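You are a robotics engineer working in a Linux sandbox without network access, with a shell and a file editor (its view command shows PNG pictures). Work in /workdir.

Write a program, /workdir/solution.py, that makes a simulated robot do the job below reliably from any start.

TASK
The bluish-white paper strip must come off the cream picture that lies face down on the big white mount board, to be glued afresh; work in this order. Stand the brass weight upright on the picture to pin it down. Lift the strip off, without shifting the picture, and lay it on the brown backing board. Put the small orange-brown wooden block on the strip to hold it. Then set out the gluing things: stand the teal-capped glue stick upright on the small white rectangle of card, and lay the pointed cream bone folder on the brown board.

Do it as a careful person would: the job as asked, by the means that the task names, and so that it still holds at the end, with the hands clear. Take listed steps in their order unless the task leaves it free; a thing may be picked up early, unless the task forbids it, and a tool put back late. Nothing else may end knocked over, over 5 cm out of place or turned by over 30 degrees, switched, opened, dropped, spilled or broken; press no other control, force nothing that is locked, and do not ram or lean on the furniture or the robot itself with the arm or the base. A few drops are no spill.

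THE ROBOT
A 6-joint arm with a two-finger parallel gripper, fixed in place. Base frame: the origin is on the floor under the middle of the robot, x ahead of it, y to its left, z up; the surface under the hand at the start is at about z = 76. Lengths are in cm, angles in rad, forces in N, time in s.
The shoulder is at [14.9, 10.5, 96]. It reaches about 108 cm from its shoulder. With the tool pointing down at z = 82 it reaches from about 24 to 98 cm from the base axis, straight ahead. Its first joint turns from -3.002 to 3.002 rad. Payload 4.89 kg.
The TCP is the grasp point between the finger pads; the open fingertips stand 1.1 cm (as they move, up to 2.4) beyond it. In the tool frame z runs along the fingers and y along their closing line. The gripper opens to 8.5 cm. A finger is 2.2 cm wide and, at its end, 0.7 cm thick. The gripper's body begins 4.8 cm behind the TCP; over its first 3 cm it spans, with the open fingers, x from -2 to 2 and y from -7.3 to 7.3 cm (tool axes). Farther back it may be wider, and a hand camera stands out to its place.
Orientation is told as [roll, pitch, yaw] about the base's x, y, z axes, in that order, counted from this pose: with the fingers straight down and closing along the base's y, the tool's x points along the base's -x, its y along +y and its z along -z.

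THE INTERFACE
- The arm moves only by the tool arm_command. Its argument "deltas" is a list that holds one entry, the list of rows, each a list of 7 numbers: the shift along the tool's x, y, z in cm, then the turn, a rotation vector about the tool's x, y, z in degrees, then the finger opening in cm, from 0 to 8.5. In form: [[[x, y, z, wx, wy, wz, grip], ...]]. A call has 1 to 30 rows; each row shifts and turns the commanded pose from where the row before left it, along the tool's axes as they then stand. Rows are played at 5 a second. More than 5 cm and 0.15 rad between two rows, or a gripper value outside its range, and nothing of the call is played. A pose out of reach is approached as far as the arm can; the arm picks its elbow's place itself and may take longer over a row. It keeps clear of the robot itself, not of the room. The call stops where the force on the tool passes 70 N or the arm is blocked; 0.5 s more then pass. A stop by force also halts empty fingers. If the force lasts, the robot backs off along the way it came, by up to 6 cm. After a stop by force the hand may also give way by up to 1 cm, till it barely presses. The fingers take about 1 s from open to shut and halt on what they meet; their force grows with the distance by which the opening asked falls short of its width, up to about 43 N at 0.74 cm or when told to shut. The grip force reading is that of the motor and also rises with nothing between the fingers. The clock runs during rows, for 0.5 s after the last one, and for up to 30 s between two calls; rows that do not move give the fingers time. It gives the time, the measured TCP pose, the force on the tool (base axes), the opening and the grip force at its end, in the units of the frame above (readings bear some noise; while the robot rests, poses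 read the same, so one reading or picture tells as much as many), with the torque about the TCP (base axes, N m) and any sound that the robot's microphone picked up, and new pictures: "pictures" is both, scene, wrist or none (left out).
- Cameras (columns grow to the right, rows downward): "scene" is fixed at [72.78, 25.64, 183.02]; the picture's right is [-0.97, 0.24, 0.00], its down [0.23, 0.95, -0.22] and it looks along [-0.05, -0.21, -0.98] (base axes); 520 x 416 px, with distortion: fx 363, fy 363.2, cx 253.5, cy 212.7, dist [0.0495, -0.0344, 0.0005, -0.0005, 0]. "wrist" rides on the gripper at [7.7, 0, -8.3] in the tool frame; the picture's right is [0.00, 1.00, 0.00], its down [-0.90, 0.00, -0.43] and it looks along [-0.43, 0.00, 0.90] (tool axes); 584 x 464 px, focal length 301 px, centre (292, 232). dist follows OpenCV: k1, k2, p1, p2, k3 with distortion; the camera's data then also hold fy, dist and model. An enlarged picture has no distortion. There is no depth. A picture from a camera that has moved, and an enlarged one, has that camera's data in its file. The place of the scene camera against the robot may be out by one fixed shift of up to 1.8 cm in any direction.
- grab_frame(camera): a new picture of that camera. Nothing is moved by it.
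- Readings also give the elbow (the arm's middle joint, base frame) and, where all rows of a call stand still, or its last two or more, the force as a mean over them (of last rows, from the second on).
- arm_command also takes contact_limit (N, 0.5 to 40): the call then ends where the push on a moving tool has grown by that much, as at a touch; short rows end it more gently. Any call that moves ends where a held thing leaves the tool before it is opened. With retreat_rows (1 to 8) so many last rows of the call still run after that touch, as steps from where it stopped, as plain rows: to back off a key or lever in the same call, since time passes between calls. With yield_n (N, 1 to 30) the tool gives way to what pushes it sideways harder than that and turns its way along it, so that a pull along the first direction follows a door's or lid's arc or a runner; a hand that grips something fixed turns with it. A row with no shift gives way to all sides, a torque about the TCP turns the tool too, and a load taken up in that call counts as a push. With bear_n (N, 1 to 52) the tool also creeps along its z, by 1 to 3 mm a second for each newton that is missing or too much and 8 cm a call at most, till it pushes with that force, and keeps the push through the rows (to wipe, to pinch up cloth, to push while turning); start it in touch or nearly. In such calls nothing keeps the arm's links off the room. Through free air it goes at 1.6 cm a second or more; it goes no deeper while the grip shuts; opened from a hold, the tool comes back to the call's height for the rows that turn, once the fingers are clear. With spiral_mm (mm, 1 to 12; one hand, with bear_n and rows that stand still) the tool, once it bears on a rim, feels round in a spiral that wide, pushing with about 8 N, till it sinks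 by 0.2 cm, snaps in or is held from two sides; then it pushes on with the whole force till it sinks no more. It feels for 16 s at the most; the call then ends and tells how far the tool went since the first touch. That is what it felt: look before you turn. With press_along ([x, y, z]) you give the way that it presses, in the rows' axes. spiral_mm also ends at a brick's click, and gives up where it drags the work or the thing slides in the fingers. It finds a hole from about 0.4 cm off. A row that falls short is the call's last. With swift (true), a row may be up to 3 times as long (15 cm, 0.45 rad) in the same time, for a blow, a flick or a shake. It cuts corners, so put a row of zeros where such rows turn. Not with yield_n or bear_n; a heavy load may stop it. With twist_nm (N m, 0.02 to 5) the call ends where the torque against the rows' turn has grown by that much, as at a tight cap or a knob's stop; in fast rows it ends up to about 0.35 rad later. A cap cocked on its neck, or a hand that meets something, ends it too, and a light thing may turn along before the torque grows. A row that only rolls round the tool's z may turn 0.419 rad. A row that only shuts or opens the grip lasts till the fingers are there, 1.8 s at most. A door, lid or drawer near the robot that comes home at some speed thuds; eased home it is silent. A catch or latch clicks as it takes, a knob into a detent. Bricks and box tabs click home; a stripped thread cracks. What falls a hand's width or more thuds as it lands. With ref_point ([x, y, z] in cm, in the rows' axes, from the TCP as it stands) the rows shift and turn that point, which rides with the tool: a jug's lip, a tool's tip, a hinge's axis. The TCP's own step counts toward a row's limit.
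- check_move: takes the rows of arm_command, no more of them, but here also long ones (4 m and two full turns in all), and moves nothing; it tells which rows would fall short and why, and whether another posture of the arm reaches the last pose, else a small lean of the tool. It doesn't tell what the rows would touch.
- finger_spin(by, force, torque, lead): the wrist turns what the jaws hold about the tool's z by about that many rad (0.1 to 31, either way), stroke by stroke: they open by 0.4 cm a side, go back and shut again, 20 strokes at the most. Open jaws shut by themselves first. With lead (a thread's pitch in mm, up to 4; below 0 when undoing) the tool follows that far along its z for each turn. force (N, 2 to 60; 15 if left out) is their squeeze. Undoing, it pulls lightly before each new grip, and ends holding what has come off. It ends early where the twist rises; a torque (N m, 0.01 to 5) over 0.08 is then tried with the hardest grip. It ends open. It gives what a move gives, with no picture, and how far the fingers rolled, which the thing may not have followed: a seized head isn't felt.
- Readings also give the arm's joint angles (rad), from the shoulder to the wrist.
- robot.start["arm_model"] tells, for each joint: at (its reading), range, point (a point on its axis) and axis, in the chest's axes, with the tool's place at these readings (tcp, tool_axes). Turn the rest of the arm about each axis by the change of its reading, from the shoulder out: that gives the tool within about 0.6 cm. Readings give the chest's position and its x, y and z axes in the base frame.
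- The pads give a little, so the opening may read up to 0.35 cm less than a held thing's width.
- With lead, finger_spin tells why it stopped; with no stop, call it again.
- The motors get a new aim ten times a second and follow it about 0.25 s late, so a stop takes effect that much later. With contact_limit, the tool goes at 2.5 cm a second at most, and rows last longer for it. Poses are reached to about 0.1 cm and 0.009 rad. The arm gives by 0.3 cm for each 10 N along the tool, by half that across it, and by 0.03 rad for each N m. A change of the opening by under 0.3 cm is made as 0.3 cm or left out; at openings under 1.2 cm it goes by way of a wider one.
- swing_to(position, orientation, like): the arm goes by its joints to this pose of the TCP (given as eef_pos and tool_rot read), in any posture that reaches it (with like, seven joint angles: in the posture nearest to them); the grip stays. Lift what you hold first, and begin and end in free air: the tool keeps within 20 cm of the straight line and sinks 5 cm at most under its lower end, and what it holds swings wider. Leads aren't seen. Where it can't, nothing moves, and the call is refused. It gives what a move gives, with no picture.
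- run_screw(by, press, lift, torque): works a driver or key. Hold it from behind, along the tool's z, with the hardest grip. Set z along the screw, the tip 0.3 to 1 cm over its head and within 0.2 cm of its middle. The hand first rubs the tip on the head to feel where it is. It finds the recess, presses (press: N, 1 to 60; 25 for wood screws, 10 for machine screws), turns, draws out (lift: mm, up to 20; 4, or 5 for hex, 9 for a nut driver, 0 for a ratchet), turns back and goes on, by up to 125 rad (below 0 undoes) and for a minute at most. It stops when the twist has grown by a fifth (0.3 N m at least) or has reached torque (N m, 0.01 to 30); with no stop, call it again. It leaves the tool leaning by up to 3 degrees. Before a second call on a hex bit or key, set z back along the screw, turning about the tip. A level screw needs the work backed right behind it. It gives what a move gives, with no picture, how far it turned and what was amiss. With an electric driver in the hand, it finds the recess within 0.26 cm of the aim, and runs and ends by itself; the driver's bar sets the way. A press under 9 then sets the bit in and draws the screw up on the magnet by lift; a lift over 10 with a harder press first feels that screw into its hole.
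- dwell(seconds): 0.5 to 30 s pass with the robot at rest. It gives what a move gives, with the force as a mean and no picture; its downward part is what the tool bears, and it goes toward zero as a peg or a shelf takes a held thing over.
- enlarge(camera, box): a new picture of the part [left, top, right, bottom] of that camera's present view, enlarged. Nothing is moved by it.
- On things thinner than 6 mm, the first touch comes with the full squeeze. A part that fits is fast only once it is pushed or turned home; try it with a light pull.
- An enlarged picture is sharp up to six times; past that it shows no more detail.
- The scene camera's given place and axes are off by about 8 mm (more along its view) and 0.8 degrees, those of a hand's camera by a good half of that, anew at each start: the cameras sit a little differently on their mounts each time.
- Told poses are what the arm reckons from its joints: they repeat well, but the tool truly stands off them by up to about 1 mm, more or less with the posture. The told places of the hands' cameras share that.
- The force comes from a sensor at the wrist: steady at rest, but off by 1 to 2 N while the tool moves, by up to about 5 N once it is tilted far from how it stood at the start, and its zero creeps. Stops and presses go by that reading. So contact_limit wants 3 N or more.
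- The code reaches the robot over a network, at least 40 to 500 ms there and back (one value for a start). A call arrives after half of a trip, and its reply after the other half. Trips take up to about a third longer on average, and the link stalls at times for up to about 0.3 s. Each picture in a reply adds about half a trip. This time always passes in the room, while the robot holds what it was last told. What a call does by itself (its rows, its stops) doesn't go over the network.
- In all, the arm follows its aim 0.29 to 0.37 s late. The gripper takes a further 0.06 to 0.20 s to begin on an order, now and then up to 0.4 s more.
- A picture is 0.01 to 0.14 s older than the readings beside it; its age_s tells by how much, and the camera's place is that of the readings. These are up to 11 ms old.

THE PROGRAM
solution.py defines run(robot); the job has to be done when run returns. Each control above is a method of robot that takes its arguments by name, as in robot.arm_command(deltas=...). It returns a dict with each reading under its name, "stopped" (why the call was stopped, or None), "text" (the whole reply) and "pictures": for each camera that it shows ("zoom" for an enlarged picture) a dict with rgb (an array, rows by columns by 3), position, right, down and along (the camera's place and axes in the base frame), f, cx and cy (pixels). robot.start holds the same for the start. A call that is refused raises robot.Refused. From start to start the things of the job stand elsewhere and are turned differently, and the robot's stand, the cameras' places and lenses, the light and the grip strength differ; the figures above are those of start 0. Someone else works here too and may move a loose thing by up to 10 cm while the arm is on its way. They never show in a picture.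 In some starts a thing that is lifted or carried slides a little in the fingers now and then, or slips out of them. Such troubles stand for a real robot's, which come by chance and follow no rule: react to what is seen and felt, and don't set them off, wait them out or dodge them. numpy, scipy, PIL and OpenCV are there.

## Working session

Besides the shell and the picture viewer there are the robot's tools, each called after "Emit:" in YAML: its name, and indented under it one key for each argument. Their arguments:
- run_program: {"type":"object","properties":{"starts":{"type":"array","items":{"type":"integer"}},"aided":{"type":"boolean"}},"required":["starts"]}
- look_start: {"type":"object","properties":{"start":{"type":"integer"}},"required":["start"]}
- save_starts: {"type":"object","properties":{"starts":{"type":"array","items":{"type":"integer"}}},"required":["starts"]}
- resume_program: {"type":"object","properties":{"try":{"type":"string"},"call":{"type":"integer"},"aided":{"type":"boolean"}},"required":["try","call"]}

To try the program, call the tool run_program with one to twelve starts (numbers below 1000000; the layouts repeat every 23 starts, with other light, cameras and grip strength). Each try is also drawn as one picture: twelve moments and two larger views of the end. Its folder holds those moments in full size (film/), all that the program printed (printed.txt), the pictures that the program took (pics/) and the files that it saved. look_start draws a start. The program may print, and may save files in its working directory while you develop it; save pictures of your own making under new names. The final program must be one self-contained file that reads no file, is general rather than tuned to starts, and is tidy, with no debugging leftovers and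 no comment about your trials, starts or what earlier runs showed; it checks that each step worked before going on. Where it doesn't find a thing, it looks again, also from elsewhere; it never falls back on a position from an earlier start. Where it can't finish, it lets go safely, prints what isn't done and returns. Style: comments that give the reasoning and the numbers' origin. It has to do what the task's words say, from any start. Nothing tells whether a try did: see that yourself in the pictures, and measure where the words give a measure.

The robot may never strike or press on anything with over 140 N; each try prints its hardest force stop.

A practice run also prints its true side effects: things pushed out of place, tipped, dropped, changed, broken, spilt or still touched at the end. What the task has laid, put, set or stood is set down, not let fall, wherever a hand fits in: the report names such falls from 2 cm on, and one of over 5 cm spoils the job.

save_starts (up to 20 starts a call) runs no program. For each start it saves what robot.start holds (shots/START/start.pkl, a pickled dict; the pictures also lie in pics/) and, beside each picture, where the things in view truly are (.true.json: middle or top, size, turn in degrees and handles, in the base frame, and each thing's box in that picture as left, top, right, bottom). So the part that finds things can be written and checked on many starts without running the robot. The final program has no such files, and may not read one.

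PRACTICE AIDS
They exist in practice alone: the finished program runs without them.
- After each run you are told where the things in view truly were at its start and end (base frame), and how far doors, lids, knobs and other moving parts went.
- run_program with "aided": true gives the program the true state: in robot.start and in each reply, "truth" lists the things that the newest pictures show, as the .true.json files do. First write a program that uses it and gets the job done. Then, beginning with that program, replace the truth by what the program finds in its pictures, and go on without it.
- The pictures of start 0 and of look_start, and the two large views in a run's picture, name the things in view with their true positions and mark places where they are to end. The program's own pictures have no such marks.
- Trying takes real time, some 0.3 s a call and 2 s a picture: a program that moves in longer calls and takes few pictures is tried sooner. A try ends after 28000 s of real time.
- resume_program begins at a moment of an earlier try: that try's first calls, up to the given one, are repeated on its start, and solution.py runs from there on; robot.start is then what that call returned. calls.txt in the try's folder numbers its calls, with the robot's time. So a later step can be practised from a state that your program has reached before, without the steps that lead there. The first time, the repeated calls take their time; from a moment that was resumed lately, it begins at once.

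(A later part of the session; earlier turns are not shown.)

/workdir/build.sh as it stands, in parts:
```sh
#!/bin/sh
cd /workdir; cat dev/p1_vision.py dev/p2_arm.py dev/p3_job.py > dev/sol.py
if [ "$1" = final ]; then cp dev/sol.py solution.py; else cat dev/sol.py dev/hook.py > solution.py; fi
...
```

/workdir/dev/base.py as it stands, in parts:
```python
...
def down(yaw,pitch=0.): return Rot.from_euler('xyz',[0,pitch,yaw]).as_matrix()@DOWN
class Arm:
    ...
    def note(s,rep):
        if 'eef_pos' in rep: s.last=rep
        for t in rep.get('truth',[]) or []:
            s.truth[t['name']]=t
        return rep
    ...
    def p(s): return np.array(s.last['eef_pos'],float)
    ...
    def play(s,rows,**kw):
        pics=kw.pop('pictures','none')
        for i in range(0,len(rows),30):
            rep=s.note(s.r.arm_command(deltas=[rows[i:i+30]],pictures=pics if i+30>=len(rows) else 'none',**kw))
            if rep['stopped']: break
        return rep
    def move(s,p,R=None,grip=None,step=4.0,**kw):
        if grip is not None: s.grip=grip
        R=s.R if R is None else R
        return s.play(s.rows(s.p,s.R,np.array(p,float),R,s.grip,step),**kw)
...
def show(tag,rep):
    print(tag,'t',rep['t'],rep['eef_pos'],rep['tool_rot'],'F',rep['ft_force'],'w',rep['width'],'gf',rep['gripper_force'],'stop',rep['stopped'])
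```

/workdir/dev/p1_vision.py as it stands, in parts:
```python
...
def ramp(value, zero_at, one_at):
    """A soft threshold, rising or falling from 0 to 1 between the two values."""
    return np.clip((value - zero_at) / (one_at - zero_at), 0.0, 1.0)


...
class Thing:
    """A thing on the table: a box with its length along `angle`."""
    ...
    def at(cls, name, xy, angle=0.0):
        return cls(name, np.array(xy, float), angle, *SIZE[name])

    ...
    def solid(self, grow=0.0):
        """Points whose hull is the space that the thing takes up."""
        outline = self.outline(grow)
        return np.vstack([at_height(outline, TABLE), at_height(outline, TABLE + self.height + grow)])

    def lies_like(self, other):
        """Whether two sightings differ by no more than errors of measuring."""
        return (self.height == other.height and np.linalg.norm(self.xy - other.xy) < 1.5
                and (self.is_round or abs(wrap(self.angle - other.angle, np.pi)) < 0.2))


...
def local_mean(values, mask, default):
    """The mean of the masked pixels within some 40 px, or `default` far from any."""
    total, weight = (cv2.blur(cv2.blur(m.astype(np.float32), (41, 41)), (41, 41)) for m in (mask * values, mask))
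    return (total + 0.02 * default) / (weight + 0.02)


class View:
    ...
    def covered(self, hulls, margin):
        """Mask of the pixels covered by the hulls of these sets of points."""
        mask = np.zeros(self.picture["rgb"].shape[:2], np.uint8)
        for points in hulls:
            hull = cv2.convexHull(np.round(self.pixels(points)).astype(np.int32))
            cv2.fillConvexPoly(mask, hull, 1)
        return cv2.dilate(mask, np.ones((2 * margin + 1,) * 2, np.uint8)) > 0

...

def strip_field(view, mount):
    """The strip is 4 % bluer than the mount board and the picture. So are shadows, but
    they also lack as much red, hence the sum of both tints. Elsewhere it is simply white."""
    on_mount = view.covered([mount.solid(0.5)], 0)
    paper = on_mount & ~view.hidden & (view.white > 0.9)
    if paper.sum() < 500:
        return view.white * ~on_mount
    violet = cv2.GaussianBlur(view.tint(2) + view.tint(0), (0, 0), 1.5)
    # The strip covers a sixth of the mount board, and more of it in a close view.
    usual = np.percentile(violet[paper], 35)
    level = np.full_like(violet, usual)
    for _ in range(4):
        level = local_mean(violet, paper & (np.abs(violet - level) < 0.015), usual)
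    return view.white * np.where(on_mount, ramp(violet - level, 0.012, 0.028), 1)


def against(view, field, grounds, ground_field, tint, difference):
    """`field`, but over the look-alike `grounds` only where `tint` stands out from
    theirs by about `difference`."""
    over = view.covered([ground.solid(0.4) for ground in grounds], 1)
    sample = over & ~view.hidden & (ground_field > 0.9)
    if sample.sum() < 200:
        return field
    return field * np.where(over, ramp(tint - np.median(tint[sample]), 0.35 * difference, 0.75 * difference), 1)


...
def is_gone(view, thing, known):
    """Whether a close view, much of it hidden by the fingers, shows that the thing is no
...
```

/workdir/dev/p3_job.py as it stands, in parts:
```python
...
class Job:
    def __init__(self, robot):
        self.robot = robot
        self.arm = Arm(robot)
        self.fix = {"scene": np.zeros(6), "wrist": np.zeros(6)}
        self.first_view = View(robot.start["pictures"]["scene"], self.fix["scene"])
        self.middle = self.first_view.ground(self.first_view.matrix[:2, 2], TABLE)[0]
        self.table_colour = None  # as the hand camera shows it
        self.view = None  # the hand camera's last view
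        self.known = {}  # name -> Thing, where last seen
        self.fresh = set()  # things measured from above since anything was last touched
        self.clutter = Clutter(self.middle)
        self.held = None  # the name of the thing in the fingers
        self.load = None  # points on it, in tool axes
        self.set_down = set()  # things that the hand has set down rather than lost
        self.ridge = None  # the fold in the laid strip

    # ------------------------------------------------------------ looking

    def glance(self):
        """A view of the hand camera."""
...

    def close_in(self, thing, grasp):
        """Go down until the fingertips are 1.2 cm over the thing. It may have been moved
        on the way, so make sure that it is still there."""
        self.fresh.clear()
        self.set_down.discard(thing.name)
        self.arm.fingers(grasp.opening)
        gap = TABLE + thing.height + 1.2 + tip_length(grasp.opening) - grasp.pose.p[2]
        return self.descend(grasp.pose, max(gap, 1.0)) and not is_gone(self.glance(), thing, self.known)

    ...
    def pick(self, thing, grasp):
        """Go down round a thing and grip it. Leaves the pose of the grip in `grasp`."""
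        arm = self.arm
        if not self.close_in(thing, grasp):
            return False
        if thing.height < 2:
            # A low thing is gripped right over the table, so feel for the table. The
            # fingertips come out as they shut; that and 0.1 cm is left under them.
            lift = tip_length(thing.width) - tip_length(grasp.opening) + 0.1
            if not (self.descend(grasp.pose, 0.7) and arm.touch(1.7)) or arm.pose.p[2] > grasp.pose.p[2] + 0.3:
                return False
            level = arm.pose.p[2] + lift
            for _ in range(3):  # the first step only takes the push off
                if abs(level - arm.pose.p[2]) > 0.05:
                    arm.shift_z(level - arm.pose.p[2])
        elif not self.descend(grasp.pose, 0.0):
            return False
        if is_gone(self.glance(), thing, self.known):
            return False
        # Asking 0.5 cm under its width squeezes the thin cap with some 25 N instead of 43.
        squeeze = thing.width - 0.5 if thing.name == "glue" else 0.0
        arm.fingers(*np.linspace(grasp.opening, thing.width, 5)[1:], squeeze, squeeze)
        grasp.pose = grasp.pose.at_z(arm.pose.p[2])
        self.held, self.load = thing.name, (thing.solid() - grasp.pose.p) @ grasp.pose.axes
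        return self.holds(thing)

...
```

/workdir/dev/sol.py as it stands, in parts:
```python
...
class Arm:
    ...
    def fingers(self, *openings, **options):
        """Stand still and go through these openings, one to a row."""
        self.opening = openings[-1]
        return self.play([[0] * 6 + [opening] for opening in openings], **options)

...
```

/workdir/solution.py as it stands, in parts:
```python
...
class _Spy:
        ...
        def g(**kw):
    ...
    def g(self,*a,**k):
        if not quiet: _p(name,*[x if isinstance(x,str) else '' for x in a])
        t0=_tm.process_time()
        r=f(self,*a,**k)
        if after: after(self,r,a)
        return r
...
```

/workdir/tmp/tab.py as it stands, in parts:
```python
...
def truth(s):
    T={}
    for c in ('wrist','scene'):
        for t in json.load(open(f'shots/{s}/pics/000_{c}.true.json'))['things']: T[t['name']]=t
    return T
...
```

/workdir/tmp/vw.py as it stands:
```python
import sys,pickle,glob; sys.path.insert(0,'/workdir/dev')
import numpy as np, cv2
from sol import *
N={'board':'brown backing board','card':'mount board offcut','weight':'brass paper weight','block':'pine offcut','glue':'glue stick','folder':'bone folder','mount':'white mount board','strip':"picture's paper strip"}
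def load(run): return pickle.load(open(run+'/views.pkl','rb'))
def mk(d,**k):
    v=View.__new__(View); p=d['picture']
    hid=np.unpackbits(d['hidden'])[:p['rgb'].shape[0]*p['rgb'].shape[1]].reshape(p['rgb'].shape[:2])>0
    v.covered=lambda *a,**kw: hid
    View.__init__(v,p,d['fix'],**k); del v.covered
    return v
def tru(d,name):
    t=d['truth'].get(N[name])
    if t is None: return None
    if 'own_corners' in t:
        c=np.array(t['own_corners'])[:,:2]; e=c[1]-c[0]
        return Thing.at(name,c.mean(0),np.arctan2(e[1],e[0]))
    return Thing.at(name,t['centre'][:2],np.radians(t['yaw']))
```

```bash
cd /workdir && python3 - <<'EOF'
s=open('dev/p1_vision.py').read()
a=s.index('def strip_field'); b=s.index('def against')
s=s[:a]+'''def strip_field(view, mount):
    """The strip is 4 % bluer than the mount board and the picture. So are shadows, but they
    lack as much red, hence both tints are summed unless red is overexposed. Where blue
    or green is, nothing can be told. Off the mount board the strip is simply white."""
    on_mount = view.covered([mount.solid(0.5)], 0)
    clipped = cv2.blur((view.picture["rgb"] > 252).astype(np.float32), (7, 7)) > 0.3
    field = np.where(on_mount & (view.white > 0.5), np.nan, view.white)
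    for tint, channels in ((view.tint(2), [1, 2]), (view.tint(2) + view.tint(0), [0, 1, 2])):
        usable = on_mount & ~view.hidden & ~clipped[..., channels].any(axis=2)
        paper = usable & (view.white > 0.9)
        if paper.sum() < 5000:
            continue
        tint = cv2.GaussianBlur(tint, (0, 0), 1.5)
        # The strip covers a sixth of the mount board, and more of it in a close view.
        usual = np.percentile(tint[paper], 35)
        level = np.full_like(tint, usual)
        for _ in range(4):
            level = local_mean(tint, paper & (np.abs(tint - level) < 0.015), usual)
        field[usable] = (view.white * ramp(tint - level, 0.012, 0.028))[usable]
    return field


'''+s[b:]
open('dev/p1_vision.py','w').write(s)

s=open('dev/p3_job.py').read()
s=s.replace('''        self.ridge = None  # the fold in the laid strip
''','''        self.ridge = None  # the fold in the laid strip
        self.missed = {}  # name -> Thing, as it lay when a close view last failed to show it
''')
s=s.replace('''    def close_in(self, thing, grasp):''','''    def still_there(self, thing):
        """Whether the thing shows between the fingers. If it seemed gone from this very
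        place before and then was found here again, the close view is not to be trusted."""
        if thing.name in self.missed and thing.lies_like(self.missed[thing.name]):
            return True
        if is_gone(self.glance(), thing, self.known):
            self.missed[thing.name] = thing
            return False
        return True

    def close_in(self, thing, grasp):''')
s=s.replace("and not is_gone(self.glance(), thing, self.known)","and self.still_there(thing)")
s=s.replace('''        if is_gone(self.glance(), thing, self.known):
            return False
        # Asking''','''        if not self.still_there(thing):
            return False
        # Asking''')
open('dev/p3_job.py','w').write(s)
s=open('tmp/vw.py').read()
s=s.replace("return Thing.at(name,t['centre'][:2],np.radians(t['yaw']))","return Thing.at(name,t['centre'][:2],np.radians(t['yaw']+90*(name=='card')))")
open('tmp/vw.py','w').write(s)
s=open('tmp/show.py').read()
s=s.replace("(f*255)","(np.nan_to_num(f,nan=0.5)*255)")
open('tmp/show.py','w').write(s)
EOF
./build.sh; cat runs/020_start1/log.txt | cut -c1-190 | sed -n '/^lay_folder/,$p' | head -90
```

```text
lay_folder
   #97 t214 n21 [89.85, 16.26, 100.94] [0.0, -0.15, 0.19] F [-0.6, -0.8, 0.4] w 8.51 gf 0.1   
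  view 27 board True block(93.8,8.9) e0.13|board(93.6,17.0) e0.04|strip(93.5,16.9) e0.07
  grasp [59.65, -40.98, 78.54] yaw 0.21 lean 0.00 cost 0.00 room 1.6
   #99 t220 n22 [59.65, -41.0, 90.64] [-0.0, -0.0, 0.2] F [-0.7, 0.3, 0.5] w 8.51 gf 0.1   
  view 28 folder True card(55.1,-32.2) e0.14|folder(59.7,-40.8) e0.06|glue(55.2,-32.3) e0.07
pick  
   #101 t222 n1 [59.67, -40.99, 90.63] [-0.0, 0.0, 0.2] F [-0.6, 0.6, 0.3] w 4.0 gf 0.0   
   #102 t226 n14 [59.76, -40.83, 84.08] [-0.0, 0.0, 0.2] F [-0.4, 0.0, -0.5] w 4.0 gf 0.1 {'contact_limit': 6}  
      T bone folder [52.0, -42.7, 76.3] -168.0 tilt 0
   #103 t229 n9 [59.78, -40.86, 80.02] [0.0, -0.0, 0.2] F [-0.5, 0.0, 0.4] w 4.0 gf 0.0 {'contact_limit': 6}  
  view 29 gone? folder False [0.4, 0.61]
   #105 t230 n2 [59.73, -40.84, 79.27] [0.0, 0.01, 0.2] F [-0.3, 0.4, -0.3] w 4.0 gf 0.0 {'contact_limit': 6}  
   #106 t234 n17 [59.72, -40.82, 78.21] [0.0, 0.01, 0.2] F [0.0, 0.3, 0.3] w 4.0 gf 0.0 {'contact_limit': 3} stopped in row 13: the force on the tool changed b 
   #107 t235 n1 [59.73, -40.82, 78.47] [0.0, 0.01, 0.2] F [0.0, -0.6, 0.2] w 4.0 gf 0.1   
  view 30 gone? folder False [0.45, 0.45]
   #109 t238 n6 [59.73, -40.82, 78.48] [0.0, 0.01, 0.2] F [-0.1, -0.4, 0.4] w 2.2 gf 43.6   
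carry  board 
  route 37 h 2 2 2 2 2 2 2 2 2 2 2 2 2 2 2 2 2 2 2 2 2 2 2 2 2 2 2 2 2 2 2 2 2 2 2 2 2
      T bone folder [72.6, -15.7, 76.4] -102.0 tilt 2
   #110 t245 n30 [76.65, -1.94, 80.25] [-0.0, 0.0, 1.3] F [-0.4, -0.2, -0.4] w 0.0 gf 33.6  stopped in row 27: the held thing left the tool; t 
abandon 
   #111 t246 n1 [76.64, -1.95, 80.25] [-0.0, 0.0, 1.3] F [-0.8, -0.6, -0.4] w 0.0 gf 33.7   
let_go 
   #112 t248 n2 [76.64, -1.95, 80.25] [-0.0, 0.0, 1.3] F [-0.5, -0.4, -0.2] w 4.0 gf 0.1   
   #113 t249 n2 [76.62, -1.93, 83.99] [-0.0, 0.0, 1.3] F [-0.2, 0.2, -0.1] w 4.0 gf 0.1   
   #114 t251 n2 [76.63, -1.93, 90.49] [-0.0, 0.0, 1.3] F [-0.5, -0.3, -0.3] w 4.0 gf 0.1   
   #115 t253 n10 [89.85, 16.25, 101.0] [0.0, -0.15, 0.19] F [-0.7, -1.4, -0.2] w 8.51 gf 0.0   
  view 31 board True block(93.7,8.9) e0.11|board(93.5,17.0) e0.06|strip(93.4,16.9) e0.05
   #117 t257 n7 [76.71, -1.97, 100.95] [0.0, -0.0, -0.02] F [0.0, -0.3, -0.4] w 8.51 gf 0.0   
  view 32 folder True folder(73.0,-13.8) e1.89
   #119 t259 n4 [73.02, -13.86, 101.01] [0.0, 0.0, -0.2] F [-0.2, -0.1, -0.1] w 8.51 gf 0.1   
  view 33 folder True card(54.9,-32.1) e0.24|folder(72.6,-15.7) e0.05
  grasp [72.63, -15.74, 78.54] yaw 4.49 lean 0.00 cost 0.00 room 9.0
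   #121 t264 n14 [72.6, -15.85, 90.55] [0.0, -0.0, -1.79] F [-0.2, 0.2, 0.0] w 8.51 gf 0.0   
  view 34 folder True folder(72.7,-15.8) e0.11
pick  
   #123 t266 n1 [72.6, -15.86, 90.54] [0.0, -0.0, -1.78] F [-0.3, 0.3, 0.1] w 4.05 gf 0.0   
   #124 t269 n14 [72.7, -15.66, 83.99] [0.0, -0.0, -1.79] F [0.1, -0.3, 0.2] w 4.05 gf 0.0 {'contact_limit': 6}  
   #125 t272 n8 [72.69, -15.74, 79.95] [0.0, -0.0, -1.79] F [-0.1, -0.2, -0.3] w 4.05 gf 0.0 {'contact_limit': 6}  
  view 35 gone? folder False [0.87, 0.61]
   #127 t274 n2 [72.66, -15.85, 79.21] [0.0, 0.01, -1.78] F [0.0, 0.0, 0.3] w 4.05 gf 0.1 {'contact_limit': 6}  
   #128 t277 n17 [72.66, -15.83, 78.33] [0.0, 0.01, -1.78] F [-0.4, 0.0, 0.9] w 4.05 gf 0.0 {'contact_limit': 3} stopped in row 13: the force on the tool changed b 
   #129 t278 n1 [72.66, -15.82, 78.52] [0.0, 0.01, -1.79] F [-0.3, -0.2, -0.1] w 4.05 gf 0.1   
   #130 t279 n1 [72.67, -15.84, 78.62] [0.0, 0.01, -1.79] F [-0.4, -0.2, 0.0] w 4.05 gf 0.1   
  view 36 gone? folder False [0.9, 0.48]
   #132 t282 n6 [72.67, -15.84, 78.63] [0.0, 0.01, -1.79] F [-0.3, -0.2, 0.0] w 2.2 gf 43.7   
carry  board 
  route 34 h 2 2 2 2 2 2 2 2 2 2 2 2 2 2 2 2 2 2 2 2 2 2 2 2 2 2 2 3 3 3 3 2 2 2
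      T bone folder [83.7, 7.3, 79.0] 45.0 tilt 2
   #133 t291 n30 [83.77, 7.43, 81.24] [-0.0, 0.0, 0.78] F [-0.2, -0.6, 0.0] w 2.16 gf 44.0   
      T bone folder [84.4, 9.8, 76.6] 55.0 tilt 0
   #134 t292 n6 [85.51, 14.4, 80.2] [0.0, 0.0, 1.26] F [-0.4, 0.0, 0.3] w 0.0 gf 31.9  stopped in row 5: the held thing left the tool; th 
abandon 
   #135 t293 n1 [85.51, 14.39, 80.21] [-0.0, 0.0, 1.26] F [-0.3, -0.3, 0.1] w 0.0 gf 31.1   
let_go 
   #136 t295 n2 [85.51, 14.39, 80.21] [-0.0, 0.0, 1.26] F [-0.3, -0.2, 0.2] w 4.0 gf 0.0   
   #137 t297 n2 [85.49, 14.39, 83.96] [-0.0, 0.0, 1.26] F [-0.5, -0.3, -0.7] w 4.0 gf 0.0   
   #138 t298 n2 [85.52, 14.39, 90.48] [-0.0, 0.0, 1.26] F [-0.4, -0.5, -0.4] w 4.0 gf 0.1   
   #139 t301 n10 [89.83, 16.35, 101.01] [0.0, -0.15, 0.19] F [-0.4, -0.7, 0.0] w 8.51 gf 0.2   
  view 37 board True block(93.7,8.9) e0.11|board(93.5,17.0) e0.06|folder(84.5,9.9) e0.09|strip(93.5,16.9) e0.05
  grasp [84.45, 9.87, 78.54] yaw 0.95 lean 0.00 cost 0.00 room 4.0
   #141 t304 n7 [84.43, 9.79, 90.58] [0.0, 0.0, 0.96] F [0.5, 0.2, 0.4] w 8.51 gf 0.0   
  view 38 folder True block(93.9,9.0) e0.20|folder(84.5,9.9) e0.17
pick  
   #143 t306 n1 [84.44, 9.77, 90.53] [0.0, 0.0, 0.96] F [0.5, 0.2, 0.3] w 4.05 gf 0.1   
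   #144 t310 n14 [84.53, 9.94, 83.93] [0.0, -0.0, 0.95] F [-0.1, -0.4, 0.1] w 4.05 gf 0.1 {'contact_limit': 6}  
   #145 t313 n8 [84.51, 9.92, 80.07] [0.0, -0.0, 0.95] F [-0.3, 0.5, 0.1] w 4.05 gf 0.0 {'contact_limit': 6}  
  view 39 gone? folder False [0.92, 0.62]
   #147 t314 n2 [84.54, 9.94, 79.19] [0.0, -0.0, 0.96] F [0.3, 0.1, 0.2] w 4.05 gf 0.0 {'contact_limit': 6}  
   #148 t317 n17 [84.55, 9.94, 78.49] [0.0, -0.0, 0.96] F [-0.2, -0.1, 0.9] w 4.05 gf 0.1 {'contact_limit': 3} stopped in row 11: the force on the tool changed b 
   #149 t318 n1 [84.54, 9.95, 78.74] [0.0, -0.0, 0.96] F [-0.6, -0.1, 0.4] w 4.05 gf 0.0   
  view 40 gone? folder False [0.96, 0.51]
   #151 t322 n6 [84.54, 9.95, 78.76] [0.0, -0.0, 0.96] F [-0.9, 0.1, 0.5] w 2.2 gf 43.6   
carry  board 
  route 6 h 2 2 2 2 2 2
      T bone folder [86.2, 17.5, 78.2] 85.0 tilt 1
   #152 t324 n8 [86.12, 17.68, 80.32] [-0.0, 0.0, 1.48] F [-0.1, -0.5, -0.5] w 2.2 gf 44.1   
  view 41 board False block(93.8,9.1) e0.16
      T bone folder [86.1, 17.5, 77.8] 85.0 tilt 0
   #154 t326 n1 [86.09, 17.67, 79.95] [0.0, -0.0, 1.48] F [-0.3, 0.0, 0.0] w 2.2 gf 43.9 {'contact_limit': 6}  
      T bone folder [86.1, 17.5, 76.6] 85.0 tilt 0
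   #155 t330 n30 [86.09, 17.67, 78.74] [0.0, -0.0, 1.48] F [-0.5, -0.3, 0.8] w 2.2 gf 44.0 {'contact_limit': 3} stopped in row 14: the force on the tool changed b 
let_go 
   #156 t332 n6 [86.09, 17.68, 78.75] [0.0, -0.0, 1.48] F [-0.2, -0.2, 0.3] w 2.6 gf 0.1   
   #157 t334 n2 [86.09, 17.68, 78.75] [0.0, -0.0, 1.48] F [-0.5, 0.2, 0.2] w 4.0 gf 0.1   
   #158 t336 n3 [86.02, 17.7, 84.01] [0.0, -0.0, 1.48] F [-0.2, -0.6, -0.2] w 4.0 gf 0.0   
   #159 t337 n2 [86.11, 17.65, 90.51] [0.0, -0.0, 1.48] F [-0.6, -0.4, -0.1] w 4.0 gf 0.1   
   #160 t340 n11 [89.85, 16.32, 101.0] [-0.0, -0.15, 0.19] F [-1.1, -0.8, -0.3] w 8.51 gf 0.1   
  view 42 board True block(93.7,8.9) e0.12|board(93.6,17.0) e0.05|folder(86.2,17.6) e0.13|strip(93.5,16.9) e0.06
```

```bash
cd /workdir && for s in 3 7 8; do echo == $s; sed -n '/^stand_weight/,/^put_block/p' runs/020_start$s/log.txt | cut -c1-170 | grep -v "^  view" | head -48; done | head -130; grep -h "gone?" runs/020_start*/log.txt | awk '{print $4,$5,$6,$7}' | sort | awk '{a[$1]=a[$1]" "substr($2,1,1) $3} END{for(k in a) print k,a[k]}'
```

```text
== 3
stand_weight
   #13 t28 n9 [63.77, 0.94, 101.17] [0.0, -0.0, 0.01] F [0.0, -0.8, 0.2] w 8.53 gf 0.1   
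  grasp [63.43, 1.13, 78.49] yaw 1.05 lean 0.00 cost 0.00 room 2.3
   #15 t30 n9 [63.47, 1.08, 90.46] [0.01, 0.0, 1.05] F [0.3, 0.0, 0.2] w 8.53 gf 0.0   
pick  
   #17 t32 n1 [63.46, 1.08, 90.35] [0.01, 0.0, 1.05] F [0.3, 0.0, 0.3] w 6.85 gf 0.0   
   #18 t36 n13 [63.38, 1.05, 84.02] [-0.0, 0.0, 1.05] F [0.0, -0.2, 0.7] w 6.85 gf 0.1 {'contact_limit': 6}  
   #19 t37 n2 [63.46, 1.05, 83.28] [-0.0, -0.0, 1.05] F [0.1, -0.1, 0.3] w 6.85 gf 0.1 {'contact_limit': 6}  
   #21 t40 n10 [63.44, 1.08, 78.44] [0.0, 0.0, 1.04] F [0.1, -0.5, 0.9] w 6.85 gf 0.1 {'contact_limit': 6}  
   #23 t42 n6 [63.44, 1.09, 78.46] [0.0, 0.0, 1.04] F [0.3, -0.1, 0.9] w 5.0 gf 35.9   
carry  mount 
  route 19 h 2 2 2 2 2 2 2 2 2 2 2 2 2 2 2 2 2 2 2
      T brass paper weight [87.4, -21.9, 79.7] -118.0 tilt 0
   #24 t48 n21 [87.27, -21.9, 79.95] [-0.0, 0.0, -0.53] F [-0.1, -0.1, -3.2] w 5.0 gf 35.8   
      T brass paper weight [87.5, -21.9, 79.4] -118.0 tilt 0
   #26 t49 n1 [87.39, -21.84, 79.63] [-0.0, 0.0, -0.52] F [0.2, -0.1, -2.7] w 5.0 gf 36.4 {'contact_limit': 6}  
      T brass paper weight [87.5, -21.9, 78.2] -118.0 tilt 0
   #27 t53 n30 [87.41, -21.87, 78.51] [-0.0, 0.0, -0.52] F [0.3, -0.8, -2.1] w 5.0 gf 35.5 {'contact_limit': 3} stopped in row 15: the force on the tool changed b 
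let_go 
      picture moved [[96.0, -36.0, 76.2], [79.0, -8.1, 76.2]]
      T strip [80.7, -22.4, 76.2] [[83.9, -37.1, 76.2], [77.4, -7.7, 76.2]] top 76.3 1.0
   #28 t55 n6 [87.38, -21.86, 78.5] [-0.0, 0.0, -0.52] F [-0.1, -0.2, 0.1] w 5.45 gf 0.0   
   #29 t57 n2 [87.39, -21.86, 78.5] [-0.0, 0.0, -0.52] F [-0.3, -0.3, 0.3] w 6.85 gf 0.1   
   #30 t58 n3 [87.36, -21.84, 84.0] [-0.0, 0.0, -0.52] F [-0.2, 0.1, 0.0] w 6.85 gf 0.2   
   #31 t59 n2 [87.36, -21.83, 90.43] [-0.0, 0.0, -0.52] F [0.1, -0.4, 0.0] w 6.85 gf 0.0   
   #32 t61 n4 [87.41, -21.91, 100.98] [0.0, 0.0, -0.27] F [0.4, -0.3, 0.3] w 8.53 gf 0.1   
move_strip
   #34 t65 n15 [87.14, 26.63, 100.92] [-0.01, -0.15, 0.32] F [0.4, -0.6, 0.4] w 8.53 gf 0.1   
   #36 t69 n14 [80.1, -16.39, 100.9] [0.0, 0.0, -0.22] F [0.5, -0.1, 0.3] w 8.53 gf 0.0   
   #38 t73 n10 [80.12, -16.4, 101.01] [0.0, 0.0, 0.98] F [0.5, -0.4, 0.3] w 8.53 gf 0.0   
  grasp [80.21, -15.97, 78.4] yaw 0.04 lean 0.00 cost 0.00 room 1.5
   #40 t76 n8 [80.27, -15.9, 94.49] [0.0, 0.0, 0.04] F [0.4, -0.8, 0.5] w 8.53 gf 0.1   
   #42 t78 n3 [80.13, -16.0, 101.04] [0.0, -0.0, -0.21] F [0.4, -0.5, 0.1] w 8.53 gf 0.0   
   #44 t82 n10 [80.17, -15.97, 101.06] [-0.0, 0.0, 0.99] F [0.3, -0.5, 0.1] w 8.53 gf 0.1   
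  grasp [80.2, -15.97, 78.4] yaw 0.04 lean 0.00 cost 0.00 room 1.6
   #46 t86 n8 [80.2, -16.0, 94.46] [-0.0, 0.0, 0.04] F [0.2, -0.4, 0.6] w 8.53 gf 0.0   
   #48 t88 n3 [80.2, -15.98, 100.95] [0.0, -0.0, -0.21] F [0.1, 0.0, 0.0] w 8.53 gf 0.0   
   #50 t91 n11 [80.2, -16.0, 101.0] [0.0, -0.0, 0.99] F [0.5, -0.3, -0.2] w 8.53 gf 0.1   
  grasp [80.2, -15.58, 78.4] yaw -3.11 lean 0.00 cost 0.00 room 2.7
   #52 t99 n30 [80.22, -15.64, 95.31] [0.0, -0.01, -2.52] F [0.0, -0.4, 0.6] w 8.53 gf 0.1   
   #53 t101 n5 [80.23, -15.61, 94.34] [-0.0, -0.0, -3.11] F [-0.2, -0.1, 0.4] w 8.53 gf 0.1   
pinch  
   #55 t103 n1 [80.23, -15.6, 94.34] [0.0, -0.0, -3.11] F [-0.2, -0.1, 0.3] w 4.25 gf 0.0   
   #56 t108 n21 [80.46, -16.42, 84.01] [0.01, 0.0, -3.09] F [0.0, 0.0, 0.1] w 4.25 gf 0.1 {'contact_limit': 6}  
   #57 t110 n9 [80.44, -16.38, 79.69] [-0.0, -0.0, -3.09] F [0.0, -0.2, 0.4] w 4.25 gf 0.0 {'contact_limit': 6}  
   #59 t114 n22 [80.45, -16.4, 78.43] [-0.0, -0.0, -3.09] F [0.3, -0.3, 0.7] w 4.25 gf 0.2 {'contact_limit': 3} stopped in row 14: the force on the tool changed b 
   #60 t115 n4 [80.46, -16.39, 78.42] [0.0, -0.0, -3.09] F [-0.7, -0.1, 4.5] w 4.25 gf 0.1 {'bear_n': 5}  
      T strip [80.6, -21.5, 76.3] [[83.7, -35.2, 76.2], [77.6, -9.1, 76.6]] top 77.8 0.97
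== 7
stand_weight
   #9 t26 n10 [67.4, -3.47, 100.97] [-0.0, 0.0, -0.06] F [0.5, -0.3, -0.5] w 8.51 gf 0.0   
  grasp [67.32, -3.04, 78.49] yaw 4.97 lean 0.00 cost 0.00 room 2.8
   #11 t29 n11 [67.31, -3.09, 90.57] [0.0, 0.0, -1.31] F [0.0, 0.1, 0.1] w 8.51 gf 0.0   
pick  
   #13 t31 n1 [67.3, -3.09, 90.59] [0.0, 0.0, -1.31] F [0.2, 0.4, 0.5] w 6.84 gf 0.0   
   #14 t35 n14 [67.31, -3.1, 83.98] [0.0, 0.0, -1.31] F [0.1, -0.3, 0.2] w 6.84 gf 0.0 {'contact_limit': 6}  
   #15 t37 n2 [67.36, -3.04, 83.17] [0.0, -0.0, -1.31] F [-0.1, 0.2, 0.3] w 6.84 gf 0.0 {'contact_limit': 6}  
   #17 t40 n10 [67.31, -3.09, 78.51] [0.0, 0.0, -1.31] F [0.2, -0.1, 0.5] w 6.84 gf 0.0 {'contact_limit': 6}  
   #19 t44 n6 [67.29, -3.06, 78.53] [0.0, 0.0, -1.31] F [-0.2, -0.4, 0.3] w 4.98 gf 38.6   
carry  mount 
  route 20 h 2 2 2 2 2 2 2 2 2 2 2 2 2 2 2 2 2 2 2 2
      T brass paper weight [87.2, -26.9, 79.7] 115.0 tilt 0
   #20 t50 n22 [87.32, -26.92, 80.06] [0.0, 0.0, -0.27] F [-0.1, 0.1, -3.2] w 4.98 gf 38.3   
      T brass paper weight [87.3, -26.9, 79.5] 115.0 tilt 0
   #22 t52 n1 [87.47, -26.91, 79.81] [-0.0, 0.0, -0.26] F [-0.5, 0.3, -3.4] w 4.98 gf 39.1 {'contact_limit': 6}  
      T brass paper weight [87.3, -26.9, 78.3] 115.0 tilt 0
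   #23 t56 n30 [87.43, -26.91, 78.55] [-0.0, 0.0, -0.26] F [-0.2, -0.6, -2.3] w 4.98 gf 38.6 {'contact_limit': 3} stopped in row 15: the force on the tool changed b 
let_go 
      T strip [80.7, -27.3, 76.2] [[83.8, -42.0, 76.2], [77.6, -12.6, 76.2]] top 76.3 1.0
   #24 t59 n6 [87.43, -26.92, 78.56] [-0.0, 0.0, -0.26] F [-0.4, -0.5, -0.1] w 5.43 gf 0.1   
   #25 t60 n2 [87.43, -26.92, 78.56] [-0.0, 0.0, -0.26] F [-0.4, -0.5, 0.0] w 6.84 gf 0.1   
   #26 t62 n3 [87.34, -26.87, 83.97] [-0.0, -0.0, -0.26] F [-0.3, 0.1, -0.6] w 6.84 gf 0.0   
   #27 t63 n2 [87.47, -26.97, 90.5] [-0.0, -0.0, -0.26] F [-0.5, -0.1, -0.4] w 6.84 gf 0.0   
   #28 t65 n4 [87.46, -26.89, 101.01] [0.0, 0.0, -0.32] F [-0.1, -0.3, -0.4] w 8.51 gf 0.1   
move_strip
   #30 t70 n15 [87.94, 23.9, 100.92] [-0.0, 0.0, 0.28] F [-0.5, -0.5, 0.3] w 8.51 gf 0.1   
   #32 t75 n16 [80.67, -27.58, 100.8] [0.01, 0.0, -0.35] F [-0.6, -0.3, 0.5] w 8.51 gf 0.0   
  grasp [80.94, -27.32, 78.4] yaw 0.08 lean 0.00 cost 0.00 room 2.2
   #34 t79 n4 [80.98, -27.37, 94.42] [-0.0, 0.0, 0.08] F [0.0, -0.3, 0.2] w 8.51 gf 0.0   
pinch  
   #36 t82 n1 [80.99, -27.34, 94.47] [-0.0, 0.0, 0.08] F [0.0, -0.3, 0.2] w 4.22 gf 0.2   
   #37 t87 n21 [80.8, -27.37, 84.0] [0.0, -0.0, 0.06] F [-0.6, -0.2, 0.6] w 4.22 gf 0.2 {'contact_limit': 6}  
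   #38 t90 n9 [80.75, -27.4, 79.57] [0.0, -0.0, 0.06] F [-0.6, -0.5, 0.8] w 4.22 gf 0.0 {'contact_limit': 6}  
abandon 
let_go 
   #40 t92 n2 [80.74, -27.39, 79.58] [0.0, -0.0, 0.06] F [-0.4, -0.6, 0.4] w 4.22 gf 0.1   
   #41 t93 n3 [80.68, -27.35, 83.99] [0.0, -0.0, 0.06] F [-0.2, -0.2, -0.1] w 4.22 gf 0.0   
   #42 t95 n2 [80.82, -27.37, 90.46] [-0.0, -0.0, 0.06] F [-0.2, -0.3, -0.5] w 4.22 gf 0.0   
   #43 t100 n17 [88.18, 24.15, 101.04] [0.0, 0.0, 0.29] F [-0.4, 0.0, 0.1] w 8.47 gf 0.1   
   #45 t106 n16 [80.79, -27.24, 101.08] [-0.0, 0.0, -0.35] F [0.0, 0.1, 0.2] w 8.47 gf 0.1   
   #47 t110 n10 [80.76, -27.33, 101.01] [-0.0, 0.0, 0.85] F [0.0, 0.2, 0.1] w 8.47 gf 0.1   
  grasp [80.54, -27.34, 78.4] yaw 0.03 lean 0.00 cost 0.00 room 2.5
   #49 t114 n7 [80.59, -27.3, 94.4] [0.0, 0.0, 0.03] F [-0.5, -0.2, 0.3] w 8.47 gf 0.3   
pinch  
   #51 t117 n1 [80.59, -27.3, 94.44] [0.0, 0.0, 0.03] F [-0.4, 0.2, 0.4] w 4.26 gf 0.0   
   #52 t122 n21 [80.62, -27.31, 84.0] [0.01, -0.0, 0.04] F [-0.6, 0.3, 0.5] w 4.26 gf 0.1 {'contact_limit': 6}  
   #53 t125 n9 [80.53, -27.26, 79.54] [-0.0, -0.0, 0.05] F [-0.2, -0.1, 0.7] w 4.26 gf 0.1 {'contact_limit': 6}  
== 8
stand_weight
   #9 t22 n9 [72.55, -43.5, 101.1] [0.0, 0.0, -0.58] F [0.6, 0.8, -0.3] w 8.5 gf 0.0   
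  grasp [72.53, -43.82, 78.49] yaw 5.76 lean 0.00 cost 0.00 room 2.3
   #11 t25 n4 [72.59, -43.91, 90.47] [-0.0, -0.0, -0.53] F [0.4, 0.4, 0.3] w 8.5 gf 0.1   
pick  
   #13 t27 n1 [72.59, -43.9, 90.46] [-0.0, -0.01, -0.52] F [0.2, 0.2, 0.4] w 6.83 gf 0.1   
   #14 t30 n13 [72.39, -43.88, 83.95] [-0.0, 0.0, -0.52] F [0.6, -0.3, 0.2] w 6.83 gf 0.0 {'contact_limit': 6}  
   #15 t31 n2 [72.58, -43.83, 83.26] [0.0, 0.0, -0.53] F [0.3, 0.1, 1.0] w 6.83 gf 0.1 {'contact_limit': 6}  
   #17 t35 n10 [72.59, -43.82, 78.46] [0.0, -0.0, -0.52] F [0.6, -0.1, 0.4] w 6.83 gf 0.0 {'contact_limit': 6}  
   #19 t38 n6 [72.63, -43.8, 78.5] [0.0, -0.0, -0.52] F [-0.2, 3.7, 2.5] w 4.97 gf 33.3   
carry  mount 
  route 19 h 2 2 2 2 2 2 2 2 2 2 2 2 2 2 2 2 2 2 2
      T brass paper weight [56.7, -18.3, 79.6] -90.0 tilt 1
   #20 t44 n21 [56.93, -18.44, 79.91] [-0.01, 0.0, -0.52] F [-0.1, -0.1, -3.5] w 4.97 gf 33.0   
      T brass paper weight [56.8, -18.4, 79.4] -91.0 tilt 0
   #22 t45 n1 [56.96, -18.47, 79.69] [0.0, 0.0, -0.53] F [0.3, 0.4, -2.8] w 4.97 gf 33.2 {'contact_limit': 6}  
      T brass paper weight [56.8, -18.4, 78.2] -91.0 tilt 0
   #23 t49 n30 [56.99, -18.49, 78.52] [0.0, 0.0, -0.53] F [0.5, 0.7, -2.7] w 4.97 gf 32.4 {'contact_limit': 3} stopped in row 14: the force on the tool changed b 
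let_go 
   #24 t52 n6 [57.0, -18.48, 78.53] [0.0, 0.0, -0.53] F [-0.4, -0.9, 0.1] w 5.42 gf 0.0   
   #25 t54 n2 [57.0, -18.48, 78.53] [0.0, 0.0, -0.53] F [-0.2, -0.9, 0.2] w 6.83 gf 0.0   
   #26 t55 n3 [56.96, -18.49, 84.0] [0.0, 0.0, -0.53] F [0.5, 0.2, 0.0] w 6.83 gf 0.1   
   #27 t56 n2 [56.95, -18.45, 90.5] [0.0, 0.0, -0.53] F [0.7, -0.3, 0.0] w 6.83 gf 0.1   
   #28 t58 n4 [57.6, -18.42, 101.05] [0.0, -0.01, -0.34] F [0.1, -0.2, 0.2] w 8.5 gf 0.0   
move_strip
   #30 t63 n14 [54.0, -60.29, 100.79] [0.0, 0.01, -0.9] F [-0.1, 0.2, 0.9] w 8.5 gf 0.0   
  grasp [64.35, -17.6, 78.4] yaw 0.09 lean 0.00 cost 0.00 room 3.6
   #32 t67 n15 [64.47, -17.63, 94.43] [-0.0, -0.0, 0.09] F [0.8, -0.4, -0.9] w 8.5 gf 0.2   
pinch  
   #34 t70 n1 [64.47, -17.68, 94.45] [0.0, -0.0, 0.09] F [1.1, -0.3, -0.7] w 4.2 gf 0.1   
   #35 t75 n21 [64.29, -17.67, 83.99] [0.0, -0.0, 0.09] F [0.9, 0.5, 0.2] w 4.2 gf 0.1 {'contact_limit': 6}  
folder  F[0.4, F[0.45, F[0.85, F[0.86, F[0.87, F[0.87, F[0.9, F[0.92, F[0.93, F[0.94, F[0.94, F[0.96,
strip  F[0.48, F[0.6, F[0.67, F[0.67, F[0.73, T[0.1, T[0.11, T[0.13, T[0.13, T[0.15, T[0.16,
weight  F[0.54, F[0.56, F[0.56, F[0.6, F[0.6, F[0.64, F[0.84, F[0.88, F[0.9, F[0.9, F[0.91, F[0.93, T[-0.0,
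block  F[0.64, F[0.65, F[0.65, F[0.65, F[0.67, F[0.69, F[0.73, F[0.73, F[0.77, F[0.84, F[0.87, F[0.93, F[0.93, F[0.94, T[0.12, T[0.12, T[0.13, T[0.13, T[0.14, T[0.15,
glue  F F F F F F F F F F F F T T T T T T
```

```bash
cd /workdir && cat dev/base.py; cat dev/e11.py; head -30 runs/020_start3/calls.txt | cut -c1-150
```

```text
import numpy as np, cv2
from scipy.spatial.transform import Rotation as Rot
DOWN=np.diag([-1.,1.,-1.])
def rot_of(rpy): return Rot.from_euler('xyz',rpy).as_matrix()@DOWN
def down(yaw,pitch=0.): return Rot.from_euler('xyz',[0,pitch,yaw]).as_matrix()@DOWN
class Arm:
    def __init__(s,robot):
        s.r=robot; s.last=robot.start; s.grip=min(8.5,robot.start['width']); s.truth={}; s.note(robot.start)
    def note(s,rep):
        if 'eef_pos' in rep: s.last=rep
        for t in rep.get('truth',[]) or []:
            s.truth[t['name']]=t
        return rep
    @property
    def p(s): return np.array(s.last['eef_pos'],float)
    @property
    def R(s): return rot_of(s.last['tool_rot'])
    def rows(s,p0,R0,p1,R1,grip,step=4.0,turn=0.13):
        rv=Rot.from_matrix(R0.T@R1).as_rotvec()
        n=max(1,int(np.ceil(np.linalg.norm(p1-p0)/step)),int(np.ceil(np.linalg.norm(rv)/turn)))
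        out=[];R=R0
        for i in range(n):
            out.append([*(R.T@(p1-p0)/n),*np.degrees(rv/n),grip]); R=R@Rot.from_rotvec(rv/n).as_matrix()
        return [[float(v) for v in r] for r in out]
    def play(s,rows,**kw):
        pics=kw.pop('pictures','none')
        for i in range(0,len(rows),30):
            rep=s.note(s.r.arm_command(deltas=[rows[i:i+30]],pictures=pics if i+30>=len(rows) else 'none',**kw))
            if rep['stopped']: break
        return rep
    def move(s,p,R=None,grip=None,step=4.0,**kw):
        if grip is not None: s.grip=grip
        R=s.R if R is None else R
        return s.play(s.rows(s.p,s.R,np.array(p,float),R,s.grip,step),**kw)
    def fingers(s,grip,n=1,**kw):
        s.grip=grip
        return s.play([[0,0,0,0,0,0,float(grip)]]*n,**kw)
def show(tag,rep):
    print(tag,'t',rep['t'],rep['eef_pos'],rep['tool_rot'],'F',rep['ft_force'],'w',rep['width'],'gf',rep['gripper_force'],'stop',rep['stopped'])
import sys
def run(robot):
    a=Arm(robot); a.grip=0.0; p0=a.p.copy(); R0=a.R.copy(); yaw=a.last['tool_rot'][2]
    def st(tag):
        a.move(p0+[0,0,6],R0); a.fingers(8.5)
        a.move(p0+[-9,0,3],down(yaw,-0.5))
        a.note(robot.grab_frame(camera='wrist'))
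        s=a.truth["picture's paper strip"]; print(tag,s)
        a.move(p0+[0,0,6],R0)
    if MODE=='A':
        show('bear',a.fingers(0,3,bear_n=3))
        show('open',a.play([[0]*6+[g] for g in (1.3,1.8,2.3,2.8,3.3,3.8,4.2,4.6,5.0)],bear_n=3)); a.grip=5.0
    else:
        a.play([[0]*6+[g] for g in (1.5,2.2,3.0,4.2,4.2)]); a.grip=4.2
    st('released')
    a.fingers(0); a.move(p0+[0,0,2.2])
    show('press',a.move(p0-[0,0,0.5],step=0.1,contact_limit=5))
    a.fingers(0,5)
    st('pressed')
1 3.4 s arm_command
2 3.5 s grab_frame
3 6.7 s arm_command
4 6.8 s grab_frame
5 12.2 s arm_command
6 12.3 s grab_frame
7 18.0 s arm_command
8 18.1 s grab_frame
9 21.7 s arm_command
10 21.8 s grab_frame
11 23.9 s arm_command
12 24.0 s grab_frame
13 27.6 s arm_command
14 27.7 s grab_frame
15 30.5 s arm_command
16 30.6 s grab_frame
17 32.3 s arm_command
18 35.6 s arm_command
19 36.7 s arm_command
20 36.8 s grab_frame
21 39.7 s arm_command
22 39.8 s grab_frame
23 42.3 s arm_command
24 47.9 s arm_command
25 48.0 s grab_frame
26 49.3 s arm_command
27 52.9 s arm_command
28 55.4 s arm_command
29 56.8 s arm_command
30 58.1 s arm_command
```

```bash
cd /workdir && cat > dev/e12.py <<'EOF'
def run(robot):
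    a=Arm(robot); a.grip=0.0; p0=a.p.copy(); yaw=a.last['tool_rot'][2]
    def ang():
        a.note(robot.grab_frame(camera='wrist'))
        c=np.array(a.truth['watercolour picture']['own_corners'])[:,:2]; e=c[1]-c[0]+c[2]-c[3]; f=c[2]-c[1]+c[3]-c[0]
        return np.degrees(np.arctan2(e[1],e[0])), a.truth['brass paper weight']['yaw']
    def rows(*g,**k): a.grip=g[-1]; return a.play([[0]*6+[float(x)] for x in g],**k)
    def staged(): w=a.last['width']; rows(*np.repeat([w-.4,w,w+.4],2))
    def slow(): w=a.last['width']; rows(*np.repeat([w-.6,w-.3,w,w+.3],5))
    def pressed(): w=a.last['width']; rows(0,0,0,bear_n=2); rows(*np.repeat([w-.4,w,w+.4],2),bear_n=2)
    def abrupt(): rows(6.8,6.8)
    out={}
    for k in range(12):
        f=(staged,slow,pressed,abrupt)[k%4]
        b=ang(); f(); rows(6.8,6.8); c=ang()
        out.setdefault(f.__name__,[]).append('%.1f/%.0f'%(c[0]-b[0],c[1]-b[1]))
        a.move(p0+[0,0,0.05],down(yaw+(0.13 if k%2==0 else 0)))
        a.move(p0+[0,0,0.05]+np.r_[np.random.uniform(-.15,.15,2),0])
        rows(6.3,5.8,5.4,5,0,0); d=ang(); out.setdefault('grip',[]).append('%.1f/%.0f'%(d[0]-c[0],d[1]-c[1]))
        a.move(p0+[0,0,1.2],step=.6); a.move(p0+[0,0,-1.5],step=.1,contact_limit=3)
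    print(out)
EOF
cat dev/base.py dev/e12.py > solution.py
```

```text
(no output)
```

Emit:
resume_program:
  try: "020_start3"
  call: 27
  aided: true

```text
start 3: the program ran to its end; ended at 227 s after 123 calls; force stops 0; side effects: weight is still touched; picture: runs/021_start3/film.png
truly, at the start (base frame, cm): brass paper weight middle [63.5, 1.1, 78.2], turned -28.0 degrees; watercolour picture middle [87.5, -22.1, 76.1], its own corners [[96.3, -35.9, 76.2], [95.2, -7.6, 76.2], [78.8, -8.2, 76.2], [79.9, -36.5, 76.2]], 100% lying open; picture's paper strip middle [80.7, -22.5, 76.2], its own corners [[84.2, -37.1, 76.3], [81.9, -7.5, 76.3], [77.2, -7.9, 76.2], [79.5, -37.5, 76.2]], 100% lying open; brown backing board middle [90.7, 28.0, 76.1], turned -99.0 degrees; pine offcut middle [58.6, -11.3, 76.7], turned -86.0 degrees; glue stick middle [68.7, -12.7, 80.8], turned -85.0 degrees; mount board offcut middle [46.0, -34.4, 76.1], turned 10.0 degrees; bone folder middle [66.2, -23.1, 76.3], turned -40.0 degrees; left turn button middle [59.7, 8.1, 79.2], turned to 0.0 degrees (shut 0.0, open 90.0); green pencil middle [49.5, -6.5, 76.4], turned 74.0 degrees; filler sheet middle [58.5, 27.1, 78.5], its own corners [[68.0, 11.6, 78.5], [68.0, 42.6, 78.5], [49.0, 42.6, 78.5], [49.0, 11.6, 78.5]], 100% lying open; white window mat middle [58.5, 27.1, 78.4], turned 90.0 degrees; clear acrylic pane middle [58.5, 27.1, 78.2], turned 90.0 degrees; near turn button middle [70.9, 28.3, 79.2], turned to 0.0 degrees (shut 0.0, open 90.0); pine picture frame middle [58.5, 27.1, 77.5], turned 90.0 degrees; far turn button middle [46.1, 25.9, 79.2], turned to 0.0 degrees (shut 0.0, open 90.0)
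truly, at the end (base frame, cm): brass paper weight middle [87.7, -21.9, 78.3], turned -119.0 degrees; watercolour picture middle [87.6, -22.0, 76.1], its own corners [[95.0, -36.6, 76.2], [96.6, -8.3, 76.2], [80.2, -7.4, 76.2], [78.6, -35.7, 76.2]], 100% lying open; picture's paper strip middle [81.0, -21.8, 76.2], its own corners [[83.4, -36.7, 76.2], [83.3, -7.0, 76.3], [78.6, -7.0, 76.2], [78.8, -36.7, 76.2]], 100% lying open; brown backing board middle [90.7, 28.0, 76.1], turned -99.0 degrees; pine offcut middle [58.6, -11.3, 76.7], turned -86.0 degrees; glue stick middle [68.7, -12.7, 80.8], turned -85.0 degrees; mount board offcut middle [46.0, -34.4, 76.1], turned 10.0 degrees; bone folder middle [66.2, -23.1, 76.3], turned -40.0 degrees; white mount board middle [87.4, -21.8, 76.1], turned 92.0 degrees; eraser middle [80.7, -47.6, 76.9], turned 33.0 degrees; third length of tape middle [83.6, -54.2, 77.5], its own corners [[85.1, -55.1, 76.1], [82.0, -54.0, 76.1], [81.9, -54.1, 79.0], [85.0, -55.0, 79.0]], 18% lying open; aluminium ruler middle [67.8, -48.3, 76.4], turned 92.0 degrees; opened tape roll middle [82.9, -56.4, 77.5], turned 90.0 degrees; left turn button middle [59.7, 8.1, 79.2], turned to 0.0 degrees (shut 0.0, open 90.0); green pencil middle [49.5, -6.5, 76.4], turned 74.0 degrees
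truly, parts that move: left turn button turns from 0 (shut) to 90 (open) degrees: 0 at the start, 0 to 0 on the way, 0 at the end; near turn button turns from 0 (shut) to 90 (open) degrees: 0 at the start, 0 to 0 on the way, 0 at the end; far turn button turns from 0 (shut) to 90 (open) degrees: 0 at the start, 0 to 0 on the way, 0 at the end
{'staged': ['-1.6/2', '-2.0/2', '-1.2/1'], 'grip': ['0.0/0', '0.2/1', '-0.2/0', '0.2/-1', '0.0/0', '0.0/0', '-0.3/0', '0.2/0', '-0.3/0', '0.0/0', '-0.1/0', '0.2/0'], 'slow': ['0.8/-2', '0.4/-1', '0.2/0'], 'pressed': ['-0.4/1', '-1.1/1', '-1.0/1'], 'abrupt': ['0.0/-1', '0.4/-2', '0.0/-3']}
```

```bash
cd /workdir && cat > dev/e12.py <<'EOF'
def run(robot):
    a=Arm(robot); a.grip=0.0; p0=a.p.copy(); yaw=a.last['tool_rot'][2]; rng=np.random.default_rng(1)
    def ang():
        a.note(robot.grab_frame(camera='wrist'))
        c=np.array(a.truth['watercolour picture']['own_corners'])[:,:2]; e=c[1]-c[0]+c[2]-c[3]
        return np.degrees(np.arctan2(e[1],e[0])), a.truth['brass paper weight']['yaw']
    def rows(*g,**k): a.grip=g[-1]; return a.play([[0]*6+[float(x)] for x in g],**k)
    def staged(): w=a.last['width']; rows(*np.repeat([w-.4,w,w+.4],2))
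    def hover(): a.move(a.p+[0,0,0.15]); rows(6.8,6.8)
    def hoverstaged(): a.move(a.p+[0,0,0.15]); staged()
    def abrupt(): rows(6.8,6.8)
    def firm(): rows(0,0,0,0,bear_n=8); rows(6.8,6.8)
    def gentle(): rows(6.8,6.8)
    out={}; F=(abrupt,staged,hover,hoverstaged,firm,gentle)
    rows(6.8,6.8); b=ang()
    for k in range(30):
        f=F[k%6]
        c=np.array(a.truth['brass paper weight']['centre']); p0[:2]=c[:2]
        a.move(p0+[0,0,0.05]+np.r_[rng.uniform(-.15,.15,2),0],down(yaw+rng.uniform(-.25,.25)))
        g=4.65 if f is gentle else 0
        rows(6.3,5.8,5.4,5,g,g)
        a.move(p0+[0,0,1.2],step=.6); b=ang(); a.move(p0+[0,0,-1.5],step=.1,contact_limit=3)
        f(); rows(6.8,6.8); c=ang()
        out.setdefault(f.__name__,[]).append('%.1f/%.0f'%(c[0]-b[0],c[1]-b[1]))
    print(out)
EOF
cat dev/base.py dev/e12.py > solution.py
```

```text
(no output)
```

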